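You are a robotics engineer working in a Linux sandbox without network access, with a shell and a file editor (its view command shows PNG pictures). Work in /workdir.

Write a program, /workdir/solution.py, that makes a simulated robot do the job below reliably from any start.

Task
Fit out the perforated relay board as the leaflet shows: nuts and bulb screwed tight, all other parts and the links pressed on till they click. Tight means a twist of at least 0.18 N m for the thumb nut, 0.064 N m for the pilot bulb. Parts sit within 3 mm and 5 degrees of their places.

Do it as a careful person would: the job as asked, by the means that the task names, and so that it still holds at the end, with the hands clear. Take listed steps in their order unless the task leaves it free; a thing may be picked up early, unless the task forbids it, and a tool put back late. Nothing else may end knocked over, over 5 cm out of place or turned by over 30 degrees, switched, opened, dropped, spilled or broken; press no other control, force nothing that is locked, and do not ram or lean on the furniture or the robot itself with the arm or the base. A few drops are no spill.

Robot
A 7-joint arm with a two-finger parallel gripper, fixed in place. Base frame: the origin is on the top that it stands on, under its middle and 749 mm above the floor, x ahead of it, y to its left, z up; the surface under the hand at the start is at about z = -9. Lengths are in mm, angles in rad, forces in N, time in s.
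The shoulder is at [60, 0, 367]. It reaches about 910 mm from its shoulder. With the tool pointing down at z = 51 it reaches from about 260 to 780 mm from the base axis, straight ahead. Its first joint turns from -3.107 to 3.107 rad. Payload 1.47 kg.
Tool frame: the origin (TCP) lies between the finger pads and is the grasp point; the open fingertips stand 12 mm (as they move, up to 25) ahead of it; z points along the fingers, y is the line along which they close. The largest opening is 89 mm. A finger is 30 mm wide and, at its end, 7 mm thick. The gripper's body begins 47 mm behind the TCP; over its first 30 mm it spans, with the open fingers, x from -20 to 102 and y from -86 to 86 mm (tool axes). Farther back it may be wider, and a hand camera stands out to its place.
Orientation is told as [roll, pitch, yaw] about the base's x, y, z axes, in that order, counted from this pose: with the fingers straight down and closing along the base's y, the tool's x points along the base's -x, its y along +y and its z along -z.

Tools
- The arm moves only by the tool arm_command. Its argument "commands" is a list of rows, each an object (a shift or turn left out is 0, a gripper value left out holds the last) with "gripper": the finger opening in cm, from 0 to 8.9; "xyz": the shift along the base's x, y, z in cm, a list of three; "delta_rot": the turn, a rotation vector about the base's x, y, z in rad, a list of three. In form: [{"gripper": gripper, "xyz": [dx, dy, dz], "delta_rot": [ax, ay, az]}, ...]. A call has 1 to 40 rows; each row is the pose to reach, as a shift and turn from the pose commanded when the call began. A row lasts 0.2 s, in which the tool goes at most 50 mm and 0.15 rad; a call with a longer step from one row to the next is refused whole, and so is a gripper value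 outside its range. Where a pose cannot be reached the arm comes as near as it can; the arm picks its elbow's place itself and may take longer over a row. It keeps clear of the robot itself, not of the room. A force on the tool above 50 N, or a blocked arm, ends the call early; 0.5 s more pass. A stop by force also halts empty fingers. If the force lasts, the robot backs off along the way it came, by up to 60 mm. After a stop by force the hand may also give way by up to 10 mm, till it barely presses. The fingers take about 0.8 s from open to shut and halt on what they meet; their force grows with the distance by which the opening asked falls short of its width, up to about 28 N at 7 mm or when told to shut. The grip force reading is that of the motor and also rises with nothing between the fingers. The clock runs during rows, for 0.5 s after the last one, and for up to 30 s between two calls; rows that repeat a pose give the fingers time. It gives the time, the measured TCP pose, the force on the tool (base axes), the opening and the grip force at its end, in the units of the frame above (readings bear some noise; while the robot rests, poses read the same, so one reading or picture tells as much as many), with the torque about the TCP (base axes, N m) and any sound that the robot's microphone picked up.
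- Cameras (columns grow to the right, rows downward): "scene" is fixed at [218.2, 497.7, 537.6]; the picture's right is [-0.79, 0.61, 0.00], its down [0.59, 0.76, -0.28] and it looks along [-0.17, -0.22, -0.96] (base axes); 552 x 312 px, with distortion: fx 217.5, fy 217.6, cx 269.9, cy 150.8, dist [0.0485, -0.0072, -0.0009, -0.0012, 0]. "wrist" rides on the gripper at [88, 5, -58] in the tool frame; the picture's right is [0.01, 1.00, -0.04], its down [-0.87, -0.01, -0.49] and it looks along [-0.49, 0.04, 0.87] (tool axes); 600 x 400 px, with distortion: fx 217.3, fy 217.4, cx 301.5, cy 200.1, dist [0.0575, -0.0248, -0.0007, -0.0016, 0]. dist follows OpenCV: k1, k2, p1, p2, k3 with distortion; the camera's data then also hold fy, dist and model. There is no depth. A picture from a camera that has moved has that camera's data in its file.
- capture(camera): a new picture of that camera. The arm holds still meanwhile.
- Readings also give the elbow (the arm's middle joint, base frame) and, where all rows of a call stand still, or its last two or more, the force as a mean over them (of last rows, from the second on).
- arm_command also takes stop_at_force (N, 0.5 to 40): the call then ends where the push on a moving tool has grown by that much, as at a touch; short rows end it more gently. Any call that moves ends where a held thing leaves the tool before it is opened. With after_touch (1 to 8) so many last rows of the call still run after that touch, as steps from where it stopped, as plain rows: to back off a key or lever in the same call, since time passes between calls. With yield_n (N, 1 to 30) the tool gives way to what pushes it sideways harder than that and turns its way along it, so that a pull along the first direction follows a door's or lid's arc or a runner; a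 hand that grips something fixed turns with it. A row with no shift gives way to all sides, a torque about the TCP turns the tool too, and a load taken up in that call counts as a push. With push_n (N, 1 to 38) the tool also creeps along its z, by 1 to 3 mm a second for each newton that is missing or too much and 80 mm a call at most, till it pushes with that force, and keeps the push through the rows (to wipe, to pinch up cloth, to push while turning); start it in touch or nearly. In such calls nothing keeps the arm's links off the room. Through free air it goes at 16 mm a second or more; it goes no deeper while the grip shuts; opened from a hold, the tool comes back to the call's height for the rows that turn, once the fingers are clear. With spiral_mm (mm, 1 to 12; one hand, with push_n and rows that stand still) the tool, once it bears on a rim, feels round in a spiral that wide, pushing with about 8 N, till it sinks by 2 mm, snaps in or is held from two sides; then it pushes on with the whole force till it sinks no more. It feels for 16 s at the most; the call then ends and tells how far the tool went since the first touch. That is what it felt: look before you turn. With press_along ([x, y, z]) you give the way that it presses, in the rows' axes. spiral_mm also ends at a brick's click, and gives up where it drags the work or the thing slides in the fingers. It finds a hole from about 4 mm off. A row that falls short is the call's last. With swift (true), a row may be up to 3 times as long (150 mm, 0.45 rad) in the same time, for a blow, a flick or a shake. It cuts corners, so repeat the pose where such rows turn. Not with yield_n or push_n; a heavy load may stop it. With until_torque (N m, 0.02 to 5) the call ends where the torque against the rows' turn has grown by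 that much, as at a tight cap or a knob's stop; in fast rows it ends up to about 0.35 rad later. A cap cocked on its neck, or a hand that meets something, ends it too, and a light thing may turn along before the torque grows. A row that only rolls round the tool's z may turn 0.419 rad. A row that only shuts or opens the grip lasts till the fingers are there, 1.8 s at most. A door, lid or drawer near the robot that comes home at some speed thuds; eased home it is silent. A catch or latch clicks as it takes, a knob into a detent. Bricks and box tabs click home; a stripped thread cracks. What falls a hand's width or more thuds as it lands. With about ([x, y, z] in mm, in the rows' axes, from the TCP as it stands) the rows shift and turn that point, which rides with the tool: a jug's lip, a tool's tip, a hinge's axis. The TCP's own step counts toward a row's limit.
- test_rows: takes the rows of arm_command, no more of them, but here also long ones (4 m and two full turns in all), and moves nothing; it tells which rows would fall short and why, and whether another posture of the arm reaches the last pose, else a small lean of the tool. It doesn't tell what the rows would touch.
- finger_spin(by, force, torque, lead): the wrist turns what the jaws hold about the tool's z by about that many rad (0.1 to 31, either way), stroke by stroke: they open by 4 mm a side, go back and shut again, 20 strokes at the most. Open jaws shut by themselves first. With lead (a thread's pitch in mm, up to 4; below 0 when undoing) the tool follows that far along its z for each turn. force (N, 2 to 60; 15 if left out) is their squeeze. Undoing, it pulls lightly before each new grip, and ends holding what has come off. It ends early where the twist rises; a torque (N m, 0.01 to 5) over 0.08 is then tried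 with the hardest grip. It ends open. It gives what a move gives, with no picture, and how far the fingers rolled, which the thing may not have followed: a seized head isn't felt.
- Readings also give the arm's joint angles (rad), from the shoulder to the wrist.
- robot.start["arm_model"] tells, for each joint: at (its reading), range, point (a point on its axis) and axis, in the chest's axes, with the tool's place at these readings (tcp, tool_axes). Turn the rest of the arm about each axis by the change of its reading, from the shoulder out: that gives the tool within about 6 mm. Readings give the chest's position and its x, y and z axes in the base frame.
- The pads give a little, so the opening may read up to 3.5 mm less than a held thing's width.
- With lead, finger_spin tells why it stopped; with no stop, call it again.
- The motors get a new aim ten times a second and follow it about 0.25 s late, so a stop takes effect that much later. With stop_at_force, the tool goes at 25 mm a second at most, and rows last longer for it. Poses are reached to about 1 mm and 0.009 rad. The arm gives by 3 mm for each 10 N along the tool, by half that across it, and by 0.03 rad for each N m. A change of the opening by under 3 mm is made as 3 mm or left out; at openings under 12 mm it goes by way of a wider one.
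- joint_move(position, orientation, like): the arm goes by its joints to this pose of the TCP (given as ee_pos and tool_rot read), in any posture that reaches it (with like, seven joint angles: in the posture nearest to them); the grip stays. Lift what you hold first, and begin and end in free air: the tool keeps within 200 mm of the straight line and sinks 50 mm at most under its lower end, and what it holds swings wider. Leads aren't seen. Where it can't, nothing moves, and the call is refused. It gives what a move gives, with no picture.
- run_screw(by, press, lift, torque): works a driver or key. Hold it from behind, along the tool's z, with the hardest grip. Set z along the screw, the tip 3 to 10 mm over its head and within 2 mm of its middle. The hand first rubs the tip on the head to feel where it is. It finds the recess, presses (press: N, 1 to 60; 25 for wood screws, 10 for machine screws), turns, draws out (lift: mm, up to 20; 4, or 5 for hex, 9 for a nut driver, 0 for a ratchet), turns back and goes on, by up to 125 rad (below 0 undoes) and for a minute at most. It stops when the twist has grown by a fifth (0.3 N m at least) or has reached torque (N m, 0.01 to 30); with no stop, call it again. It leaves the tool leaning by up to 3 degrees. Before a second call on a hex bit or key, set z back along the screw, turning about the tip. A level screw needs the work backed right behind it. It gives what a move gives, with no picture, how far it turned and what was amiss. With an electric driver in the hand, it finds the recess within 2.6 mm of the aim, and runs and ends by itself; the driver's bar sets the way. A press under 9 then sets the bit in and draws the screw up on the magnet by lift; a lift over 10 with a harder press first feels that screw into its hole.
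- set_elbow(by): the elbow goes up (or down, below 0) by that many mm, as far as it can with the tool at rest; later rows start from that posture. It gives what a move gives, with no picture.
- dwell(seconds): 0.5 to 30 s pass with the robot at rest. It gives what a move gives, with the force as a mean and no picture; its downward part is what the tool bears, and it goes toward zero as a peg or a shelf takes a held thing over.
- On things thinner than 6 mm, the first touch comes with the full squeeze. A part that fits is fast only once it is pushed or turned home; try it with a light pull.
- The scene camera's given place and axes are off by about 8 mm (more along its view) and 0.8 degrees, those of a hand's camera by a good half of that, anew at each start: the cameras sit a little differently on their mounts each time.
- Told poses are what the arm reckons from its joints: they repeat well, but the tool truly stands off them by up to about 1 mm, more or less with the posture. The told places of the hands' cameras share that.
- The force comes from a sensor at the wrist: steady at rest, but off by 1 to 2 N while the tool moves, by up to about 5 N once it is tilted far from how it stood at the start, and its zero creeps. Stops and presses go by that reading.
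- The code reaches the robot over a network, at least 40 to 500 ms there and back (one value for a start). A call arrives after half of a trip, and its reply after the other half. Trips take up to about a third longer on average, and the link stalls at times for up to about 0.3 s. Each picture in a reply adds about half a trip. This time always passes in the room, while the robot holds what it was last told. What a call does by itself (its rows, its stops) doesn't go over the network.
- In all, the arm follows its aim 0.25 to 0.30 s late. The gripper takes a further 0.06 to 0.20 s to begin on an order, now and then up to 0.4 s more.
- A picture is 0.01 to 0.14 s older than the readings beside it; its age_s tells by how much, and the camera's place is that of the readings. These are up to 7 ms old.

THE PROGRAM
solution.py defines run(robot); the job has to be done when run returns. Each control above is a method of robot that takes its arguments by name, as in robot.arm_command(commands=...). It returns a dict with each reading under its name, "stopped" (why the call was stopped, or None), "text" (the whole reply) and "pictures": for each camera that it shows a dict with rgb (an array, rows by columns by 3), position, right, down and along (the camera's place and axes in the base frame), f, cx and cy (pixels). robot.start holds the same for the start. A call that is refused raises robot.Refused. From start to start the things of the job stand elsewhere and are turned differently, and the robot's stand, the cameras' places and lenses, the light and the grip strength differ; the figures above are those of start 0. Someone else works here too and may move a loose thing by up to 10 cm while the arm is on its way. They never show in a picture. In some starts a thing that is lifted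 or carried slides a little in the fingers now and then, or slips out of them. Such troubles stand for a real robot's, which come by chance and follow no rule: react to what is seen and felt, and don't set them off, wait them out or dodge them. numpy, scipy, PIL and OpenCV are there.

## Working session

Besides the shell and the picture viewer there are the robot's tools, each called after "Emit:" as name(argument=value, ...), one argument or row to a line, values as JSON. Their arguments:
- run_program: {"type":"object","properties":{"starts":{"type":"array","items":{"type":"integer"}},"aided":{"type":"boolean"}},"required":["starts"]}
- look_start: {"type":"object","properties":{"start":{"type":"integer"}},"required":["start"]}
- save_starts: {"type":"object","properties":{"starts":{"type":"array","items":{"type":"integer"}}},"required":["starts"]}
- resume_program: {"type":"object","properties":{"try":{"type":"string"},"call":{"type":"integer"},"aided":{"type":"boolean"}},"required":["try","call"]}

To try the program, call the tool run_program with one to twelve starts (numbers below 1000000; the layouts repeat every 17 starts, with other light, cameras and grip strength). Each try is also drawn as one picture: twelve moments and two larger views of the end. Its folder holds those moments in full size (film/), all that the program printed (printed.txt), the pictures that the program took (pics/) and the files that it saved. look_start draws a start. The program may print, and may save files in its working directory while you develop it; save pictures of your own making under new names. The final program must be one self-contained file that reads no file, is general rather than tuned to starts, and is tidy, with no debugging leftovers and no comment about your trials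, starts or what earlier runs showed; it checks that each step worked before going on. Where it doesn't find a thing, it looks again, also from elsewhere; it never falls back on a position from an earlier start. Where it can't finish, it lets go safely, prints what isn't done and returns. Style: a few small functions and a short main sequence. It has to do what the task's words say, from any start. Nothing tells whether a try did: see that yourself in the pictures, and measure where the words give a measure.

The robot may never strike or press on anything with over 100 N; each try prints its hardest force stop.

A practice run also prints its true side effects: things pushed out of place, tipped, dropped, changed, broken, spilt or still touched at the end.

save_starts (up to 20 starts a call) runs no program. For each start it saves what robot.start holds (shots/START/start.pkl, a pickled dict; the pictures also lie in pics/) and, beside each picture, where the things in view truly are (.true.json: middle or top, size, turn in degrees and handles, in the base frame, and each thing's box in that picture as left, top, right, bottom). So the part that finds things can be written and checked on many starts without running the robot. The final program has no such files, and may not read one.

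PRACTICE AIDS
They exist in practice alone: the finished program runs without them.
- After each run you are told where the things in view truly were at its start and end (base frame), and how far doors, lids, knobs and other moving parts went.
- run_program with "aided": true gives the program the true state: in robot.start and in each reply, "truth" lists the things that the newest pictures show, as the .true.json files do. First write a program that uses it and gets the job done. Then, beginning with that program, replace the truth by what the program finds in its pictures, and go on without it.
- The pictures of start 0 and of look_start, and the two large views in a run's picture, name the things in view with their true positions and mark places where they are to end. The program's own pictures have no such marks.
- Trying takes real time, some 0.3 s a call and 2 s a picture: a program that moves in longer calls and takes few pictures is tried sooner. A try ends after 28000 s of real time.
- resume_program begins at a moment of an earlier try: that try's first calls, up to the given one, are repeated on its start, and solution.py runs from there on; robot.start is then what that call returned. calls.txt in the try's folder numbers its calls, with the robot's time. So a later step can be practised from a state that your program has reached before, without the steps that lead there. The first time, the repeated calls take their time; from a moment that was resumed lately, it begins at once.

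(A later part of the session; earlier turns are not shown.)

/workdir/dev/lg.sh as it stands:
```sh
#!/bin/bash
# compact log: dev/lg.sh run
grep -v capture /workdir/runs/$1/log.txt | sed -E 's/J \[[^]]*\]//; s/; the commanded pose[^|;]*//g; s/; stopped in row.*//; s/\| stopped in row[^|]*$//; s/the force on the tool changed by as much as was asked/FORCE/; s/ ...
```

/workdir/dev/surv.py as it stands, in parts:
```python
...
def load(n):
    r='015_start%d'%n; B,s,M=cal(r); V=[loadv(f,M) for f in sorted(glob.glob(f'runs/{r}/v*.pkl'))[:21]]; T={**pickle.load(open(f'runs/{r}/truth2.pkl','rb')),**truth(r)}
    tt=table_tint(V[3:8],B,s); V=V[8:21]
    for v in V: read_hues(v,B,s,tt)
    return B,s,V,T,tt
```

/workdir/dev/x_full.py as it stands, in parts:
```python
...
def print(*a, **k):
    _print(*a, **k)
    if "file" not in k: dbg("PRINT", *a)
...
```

```bash
cd /workdir && cat > tmp/t21.py <<'EOF'
import glob,pickle,sys
for run,names in (('017_start45',('batten lampholder','surface switch','pilot bulb')),('017_start34',('batten lampholder','fuse base','pilot bulb'))):
  for n in names:
    last=None; print(run,n)
    for f in sorted(glob.glob(f'runs/{run}/v*.pkl')):
        if int(f[-8:-4])<570: continue
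        for t in pickle.load(open(f,'rb'))['truth'] or []:
            if t['name']==n:
                k=(t['centre'],t['foot_top_z'],t['yaw'],t['tilt'])
                if k!=last: print('  ',f[-8:-4],k)
                last=k; T=t
print(T)
EOF
python3 tmp/t21.py
```

```text
017_start45 batten lampholder
   0572 ([300.0, 93.0, 11.0], [-5.0, 28.0], -95.0, 0)
   0698 ([242.0, -412.0, 57.0], [41.0, 73.0], -178.0, 0)
   0708 ([239.0, -411.0, 47.0], [25.0, 69.0], -178.0, 16)
   0716 ([239.0, -408.0, 47.0], [24.0, 69.0], -179.0, 17)
   0734 ([307.0, 92.0, 11.0], [-5.0, 28.0], -95.0, 0)
   0751 ([241.0, -410.0, 57.0], [40.0, 73.0], -179.0, 0)
   0761 ([241.0, -406.0, 45.0], [25.0, 65.0], -179.0, 9)
   0769 ([238.0, -408.0, 46.0], [25.0, 67.0], -179.0, 12)
   0787 ([306.0, 92.0, 11.0], [-5.0, 28.0], -93.0, 0)
   0804 ([242.0, -412.0, 57.0], [41.0, 74.0], 92.0, 0)
   0817 ([241.0, -410.0, 28.0], [12.0, 44.0], 91.0, 0)
   0859 ([241.0, -410.0, 29.0], [13.0, 45.0], 92.0, 0)
017_start45 surface switch
   0572 ([305.0, -15.0, 6.0], [-5.0, 17.0], -145.0, 0)
   0662 ([240.0, -330.0, 52.0], [41.0, 63.0], -88.0, 0)
   0672 ([239.0, -330.0, 24.0], [13.0, 35.0], -89.0, 0)
017_start45 pilot bulb
   0572 ([442.0, -680.0, 30.0], [-1.0, 60.0], -89.0, 0)
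   0859 ([241.0, -410.0, 55.0], [25.0, 86.0], -128.0, 0)
017_start34 batten lampholder
   0577 ([455.0, 45.0, 8.0], [-9.0, 24.0], -44.0, 0)
   0705 ([226.0, 112.0, 54.0], [38.0, 71.0], -59.0, 0)
   0714 ([226.0, 112.0, 24.0], [8.0, 41.0], -59.0, 0)
   0745 ([226.0, 112.0, 26.0], [9.0, 42.0], -59.0, 0)
   0765 ([222.0, 112.0, 48.0], [31.0, 64.0], -33.0, 0)
   0771 ([228.0, 111.0, 47.0], [30.0, 64.0], -9.0, 1)
   0784 ([230.0, 105.0, 31.0], [8.0, 53.0], -9.0, 11)
   0801 ([223.0, 111.0, 58.0], [40.0, 77.0], 43.0, 4)
   0808 ([223.0, 111.0, 32.0], [15.0, 48.0], 38.0, 0)
   0847 ([227.0, 104.0, 31.0], [8.0, 53.0], 83.0, 11)
017_start34 fuse base
   0571 ([20.0, 570.0, 2.0], [-9.0, 13.0], -49.0, 0)
   0595 ([104.0, 314.0, 50.0], [39.0, 61.0], -59.0, 0)
   0606 ([104.0, 313.0, 20.0], [9.0, 31.0], -59.0, 0)
   1031 ([104.0, 313.0, 19.0], [8.0, 30.0], -59.0, 0)
017_start34 pilot bulb
   0577 ([535.0, -18.0, 26.0], [-5.0, 57.0], -59.0, 0)
   0745 ([226.0, 112.0, 59.0], [28.0, 90.0], -20.0, 0)
   0784 ([233.0, 100.0, 63.0], [29.0, 97.0], -21.0, 11)
   0801 ([225.0, 111.0, 91.0], [59.0, 124.0], 31.0, 4)
   0808 ([223.0, 111.0, 65.0], [34.0, 96.0], 31.0, 0)
   0847 ([230.0, 98.0, 63.0], [29.0, 96.0], 31.0, 11)
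{'name': 'pilot bulb', 'centre': [230.0, 98.0, 63.0], 'size': [29.0, 29.0, 62.0], 'yaw': 31.0, 'tilt': 11, 'foot_top_z': [29.0, 96.0]}
```

```bash
cd /workdir && for s in 34 41 45 46; do bash dev/lg.sh 017_start$s | grep -B1 -A1 "spiral_mm" | grep -v '^--' | sed -E 's/ n8 .*-> \[[^]]*\] \[[^]]*\]//; s/ \[[^]]*\] g / g /' | paste - - - | sed -E 's/# push [a-z ]*10//; s/# touch//; s/stops so far.*N//; s/\s+/ /g' | cut -c1-220; done
```

```text
 right nut left 12.5 off (0.0 0.6) 171 463.7 F [2.7 -5.6 5.2] g 24.7 27.9 | | ; went: [0.2, -0.1, -1.3] left 4.0 off (0.7 0.4)
 bulb left 15.5 off (0.3 0.5) 740 1523.9 F [-3.2 -2.0 10.5] g 28.3 27.3 | row 8: SANK| ; went: [3.4, -1.1, -1.2] ; heard: pop left 3.6 off (2.9 2.5) pop
 bulb left 13.6 off (0.0 0.0) 762 1576.3 F [0.3 -4.7 11.6] g 28.3 28.0 | | ; went: [-1.6, 0.2, -1.0] left 12.8 off (-0.9 -1.3)
 bulb left 12.8 off (0.2 0.0) 768 1600.0 F [-2.6 0.2 6.4] g 28.3 27.6 | | ; went: [2.6, 0.7, -0.3] left 12.3 off (1.1 2.9)
 bulb left 12.5 off (-0.1 0.7) 774 1624.0 F [-2.2 -0.8 6.8] g 28.3 28.1 | | ; went: [2.4, 0.2, -0.3] left 12.1 off (1.1 2.9)
 bulb left 12.4 off (0.1 0.6) 804 1687.8 F [-1.2 -0.5 -0.6] g 27.6 27.8 | | ; went: [-3.3, -1.5, -5.9] left 5.5 off (-1.1 -2.4)
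 bulb left 12.8 off (-0.9 0.2) 827 1741.0 F [-2.4 0.9 6.1] g 28.1 28.0 | | ; went: [2.9, -0.4, -0.6] left 12.1 off (1.0 3.0)
 bulb left 12.2 off (-0.2 0.5) 833 1764.9 F [-2.2 0.2 3.6] g 28.1 27.7 | | ; went: [2.6, -0.1, -0.2] left 12.0 off (1.5 2.6)
 bulb left 11.9 off (-0.1 0.3) 838 1788.1 F [-0.5 -0.4 3.5] g 28.1 28.4 | | ; went: [2.4, -0.5, -0.1] left 11.9 off (1.9 2.2)
 grey block left 8.4 off (0.3 0.6) 289 807.8 F [-0.3 0.4 1.3] g 48.1 28.0 | row 8: SANK| ; went: [0.6, 1.7, -6.5] left 2.2 off (-1.2 0.3)
 green block left 9.8 off (0.5 0.4) 361 923.6 F [0.3 -1.1 1.3] g 48.1 27.8 | row 8: SANK| ; went: [-0.1, 1.5, -6.5] left 3.0 off (-0.6 -0.6)
 red cover left 3.2 off (0.8 -0.3) 399 998.5 F [1.5 1.4 9.2] g 15.5 27.7 | | ; went: [0.4, -0.9, 0.0] left 0.2 off (1.0 1.0)
 white cover left 2.8 off (0.0 1.0) 435 1071.5 F [0.0 -1.1 8.2] g 15.5 28.1 | | ; went: [-0.3, 0.5, -1.1] left 1.4 off (-0.8 2.8)
 white cover left 3.0 off (-0.8 0.5) 584 1344.5 F [-0.8 -1.1 8.2] g 15.5 27.8 | | ; went: [0.0, -0.2, -0.2] left 2.2 off (-0.5 3.7)
 lampholder left 7.1 off (0.2 0.4) 1045 2109.9 F [1.2 1.2 7.3] g 45.9 27.2 | | ; went: [0.2, -2.6, -0.8] ; left 6.2 off (2.3 2.4)
 lampholder left 6.6 off (-0.0 0.5) 1095 2212.8 F [1.5 -0.5 3.5] g 22.9 27.9 | | ; went: [0.1, -3.3, -1.8] ; left 4.9 off (2.7 2.7)
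 fuse carrier left 8.2 off (-0.6 0.6) 1216 2491.9 F [-0.6 -2.0 4.5] g 20.0 28.3 | row 8: SANK| ; went: [-0.9, 0.2, -3.1] ; left 4.6 off (0.1 -0.2)
 white cover left 3.6 off (1.3 0.5) 418 1060.6 F [0.6 1.7 7.5] g 16.1 28.1 | | ; went: [-0.2, -0.3, 0.0] left 0.3 off (1.9 1.5)
 blue link left 8.8 off (-0.8 0.4) 457 1138.9 F [0.6 -0.8 0.9] g 14.3 28.5 | row 8: SANK| ; went: [-2.2, -3.4, -9.9] ; heard: snap left -1.0 off (3.2 -1.5) snap
 green link left 6.5 off (0.4 0.5) 559 1327.5 F [-0.8 -0.2 0.9] g 19.5 28.0 | row 8: SANK| ; went: [-0.7, 0.1, -8.1] ; heard: snap left -1.9 off (0.2 -0.5) snap
 lampholder left 7.6 off (1.0 0.7) 701 1572.1 F [0.9 2.0 5.8] g 45.9 27.5 | | ; went: [1.8, -1.2, -0.7] left 6.9 off (2.9 2.9)
 lampholder left 8.1 off (-0.6 0.6) 754 1679.9 F [-1.3 3.9 9.2] g 45.9 28.0 | | ; went: [3.0, -0.3, -0.8] left 7.3 off (0.7 3.8)
 lampholder left 6.6 off (0.0 0.3) 807 1787.8 F [-5.4 3.8 9.6] g 45.9 27.7 | | ; went: [0.2, 0.0, -0.1] left 1.6 off (-0.9 0.3)
 bulb left 15.1 off (0.8 1.4) 844 1881.2 F [-4.1 -4.4 7.8] g 27.6 27.8 | | ; went: [0.1, 2.4, 0.2] ; heard: pop left 5.3 off (-2.1 0.7) pop
 left nut left 11.4 off (-0.5 0.8) 129 231.1 F [0.8 -3.0 6.6] g 24.0 28.3 | | ; went: [-0.2, -0.4, -0.8] left 5.3 off (0.5 0.2)
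 blue block left 6.6 off (0.4 0.8) 322 854.5 F [0.6 0.0 1.7] g 46.4 27.6 | row 8: SANK| ; went: [-0.9, 1.7, -5.9] left 0.3 off (-0.5 -0.9)
 green block left 6.7 off (-0.0 1.2) 356 908.5 F [-0.1 0.4 0.9] g 46.4 27.7 | row 8: SANK| ; went: [-1.3, 0.0, -6.2] left 0.3 off (1.1 0.0)
 red link left 9.5 off (-0.5 0.7) 527 1166.6 F [1.6 1.2 0.4] g 17.6 27.9 | row 8: SANK| ; went: [-1.9, -1.1, -7.4] ; heard: snap left 1.7 off (1.5 -0.5) snap
 breaker left 6.3 off (-0.2 -0.0) 634 1323.2 F [0.9 0.5 1.1] g 64.0 28.0 | row 8: SANK| ; went: [0.1, 0.5, -0.9] ; heard: snap left 4.9 off (-0.8 0.2) snap
 lampholder left 6.5 off (0.8 0.8) 698 1437.4 F [-1.3 1.3 8.5] g 44.5 28.0 | | ; went: [2.8, 6.6, -4.1] left 2.3 off (-7.0 0.2)
 lampholder left 10.0 off (-0.3 0.6) 749 1540.0 F [-2.0 -0.2 9.8] g 44.5 27.3 | | ; went: [1.9, 0.0, -7.0] left 2.2 off (-1.1 2.5)
 lampholder left 6.4 off (-0.3 0.8) 831 1696.5 F [0.1 -0.3 8.9] g 44.5 28.1 | | ; went: [-0.1, 0.0, -3.0] ; left 3.4 off (-0.1 1.2)
 lampholder left 14.7 off (0.2 0.7) 882 1785.7 F [0.3 1.5 -2.1] g 36.8 26.2 | row 8: the force on the tool passed its limit at 53 N (the readings are from after the stop)| ; went: [0.5, 2.3, -1.1] ; left 12.3 off (-2.1 -
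 lampholder left 6.4 off (0.0 0.7) 909 1847.0 F [-0.4 2.2 5.8] g 44.5 27.4 | | ; went: [7.1, 2.3, -5.0] ; left 1.4 off (-5.6 5.7)
 fuse carrier left 8.1 off (-0.2 0.4) 1195 2710.6 F [0.1 0.9 1.5] g 19.2 28.1 | row 8: SANK| ; went: [-2.2, 0.1, -1.9] ; left 5.9 off (0.6 -1.5)
```

```bash
cd /workdir && for r in 016_start46 017_start46 017_start41 017_start34; do echo $r; grep -h "# inhand" runs/$r/log.txt | cut -c13- | tr '\n' ';'; echo; done; grep -h "left the tool" runs/01*/log.txt | cut -c1-250; grep -l "left the tool" runs/01*/log.txt
```

```text
016_start46

017_start46
rail (0.6 0.0 0.8 0.0 3.0);left nut (-0.5 -0.4 -0.3 0.0 0.0);right nut (-1.1 -0.4 -0.3 0.0 0.0);grey relay (0.2 0.7 -0.0 -0.2 3.0);blue relay (0.9 -0.3 -1.0 0.0 3.0);grey block (-0.5 -0.3 0.1 0.6 3.0);blue block (0.5 0.2 -0.3 0.1 3.0);green block (0.0 0.5 -0.0 0.0 3.0);red cover (0.1 0.3 0.2 0.0 1.0);white cover (-0.3 0.1 -1.3 0.0 2.0);blue link (-0.5 0.2 0.2 0.3 2.0);yellow link (0.1 0.3 0.5 0.9 1.0);red link (0.6 -0.2 1.0 0.0 5.0);green link (-0.4 -0.5 0.7 0.6 1.0);fuse base (0.2 -0.1 -0.7 0.0 0.0);breaker (-0.3 -0.7 5.0 0.2 1.0);switch (0.2 0.6 0.5 -0.5 0.0);lampholder (-0.5 0.5 -0.1 -0.1 0.0);lampholder (-0.8 -0.2 -8.5 -0.2 2.0);lampholder (-1.6 -0.5 -8.7 -0.2 1.0);lampholder (-0.2 0.1 3.4 0.2 0.0);lampholder (-1.7 0.1 -9.0 -0.0 0.0);lampholder (-1.7 0.1 -8.9 -0.0 0.0);lampholder (-0.5 0.3 -0.4 0.1 0.0);lampholder (-0.8 -0.3 -8.4 0.1 0.0);lampholder (-1.8 0.6 -9.1 0.1 0.0);lampholder (-0.8 -0.2 6.2 0.1 4.0);lampholder (0.2 0.5 -0.4 -0.5 0.0);lampholder (-1.0 -0.5 -9.0 -0.3 1.0);lampholder (-1.3 -0.3 -9.0 -0.1 1.0);bulb -;fuse carrier (0.3 0.4 -0.0 0.3 3.0);
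017_start41
rail (0.7 -0.3 -0.0 -0.2 3.0);left nut (-1.2 -0.3 -0.2 0.0 0.0);right nut (0.3 -0.2 -1.1 0.0 0.0);grey relay (-0.8 -0.4 -1.1 -0.4 4.0);blue relay (0.2 -0.5 0.6 -0.6 5.0);grey block (0.2 -0.2 0.2 -0.3 5.0);blue block (0.1 0.2 0.6 0.6 5.0);green block (-0.6 -0.4 0.2 -0.1 5.0);red cover (-0.3 0.1 -1.0 0.0 1.0);white cover (0.6 -0.7 -0.5 0.0 5.0);white cover (-0.3 -0.3 -4.2 0.0 19.0);white cover (0.5 -0.5 -4.3 0.0 20.0);white cover (-0.4 -0.5 -0.5 0.0 5.0);white cover (-0.1 0.0 -4.3 0.0 19.0);white cover (-0.5 -0.5 -4.4 0.0 19.0);white cover (0.5 -0.0 -0.4 0.0 5.0);white cover (0.7 0.0 -3.9 0.0 20.0);white cover (0.4 -0.3 -4.8 0.0 25.0);white cover (-0.1 -0.0 0.5 0.0 5.0);white cover (1.3 -0.1 -3.3 0.0 22.0);white cover (1.0 -0.2 -4.0 0.0 19.0);white cover (-0.4 -0.5 -0.0 0.0 5.0);white cover (-0.0 -0.2 -0.4 0.0 7.0);white cover (0.2 -0.5 -0.3 0.0 7.0);white cover (-0.3 -0.1 -0.0 0.0 5.0);white cover (0.2 0.2 -3.8 0.0 29.0);white cover (-0.3 -0.2 -4.2 0.0 28.0);blue link (0.6 -0.7 -0.4 0.1 2.0);red link (-0.5 -0.2 1.7 0.6 2.0);green link (1.3 -0.1 -0.0 0.9 5.0);fuse base -;breaker (-1.1 -0.1 1.0 -0.3 0.0);switch (0.5 -0.1 -0.2 0.5 0.0);lampholder -;lampholder -;lampholder -;lampholder -;lampholder -;lampholder -;lampholder -;bulb -;fuse carrier -;
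017_start34
rail (-0.6 0.1 0.0 -0.3 2.0);left nut (-0.1 -0.7 -0.5 0.0 0.0);right nut (-0.1 -0.2 -0.0 0.0 0.0);grey relay (0.1 -0.2 -0.0 -0.2 2.0);blue relay (0.2 -0.2 -0.8 -0.4 2.0);grey block (0.4 -0.6 0.9 -0.2 2.0);blue block (0.1 0.5 0.1 -0.0 2.0);green block (0.2 0.1 0.2 -0.1 2.0);red cover (-0.3 -0.2 1.8 0.0 0.0);white cover (-0.1 -0.6 0.2 0.0 1.0);blue link (-0.4 0.2 0.9 0.7 1.0);yellow link (0.5 -0.2 0.0 1.0 3.0);red link (1.4 -0.1 1.3 -0.6 1.0);green link (0.5 -0.3 0.8 0.0 2.0);fuse base (0.0 -0.3 -0.2 -0.3 0.0);breaker (0.4 -0.2 0.6 -0.4 0.0);switch (-0.2 0.0 0.8 -0.3 0.0);lampholder (-0.3 0.2 -0.1 -0.5 0.0);bulb -;bulb -;bulb -;bulb -;bulb (-0.2 -0.4 0.2 0.0 4.0);bulb -;bulb -;bulb -;fuse carrier (1.4 -0.1 -1.4 0.1 4.0);
792 1506 1615.2 arm_com n2 [ 0. 0.1 25. ] [-0. 0. 0.] g-1 -> [394.5 93.2 85.5] [-0.002 -0.005 -2.171] F [0.6 0.5 -0.6] [-0.12 0.11 -0.02] g 0.0 22.6 J [0.3 0.2 0.0 2.7 -0.0 0.3 -0.7] | stopped in row 2: the held thing left the tool; the commanded pos
runs/017_start46/log.txt
```

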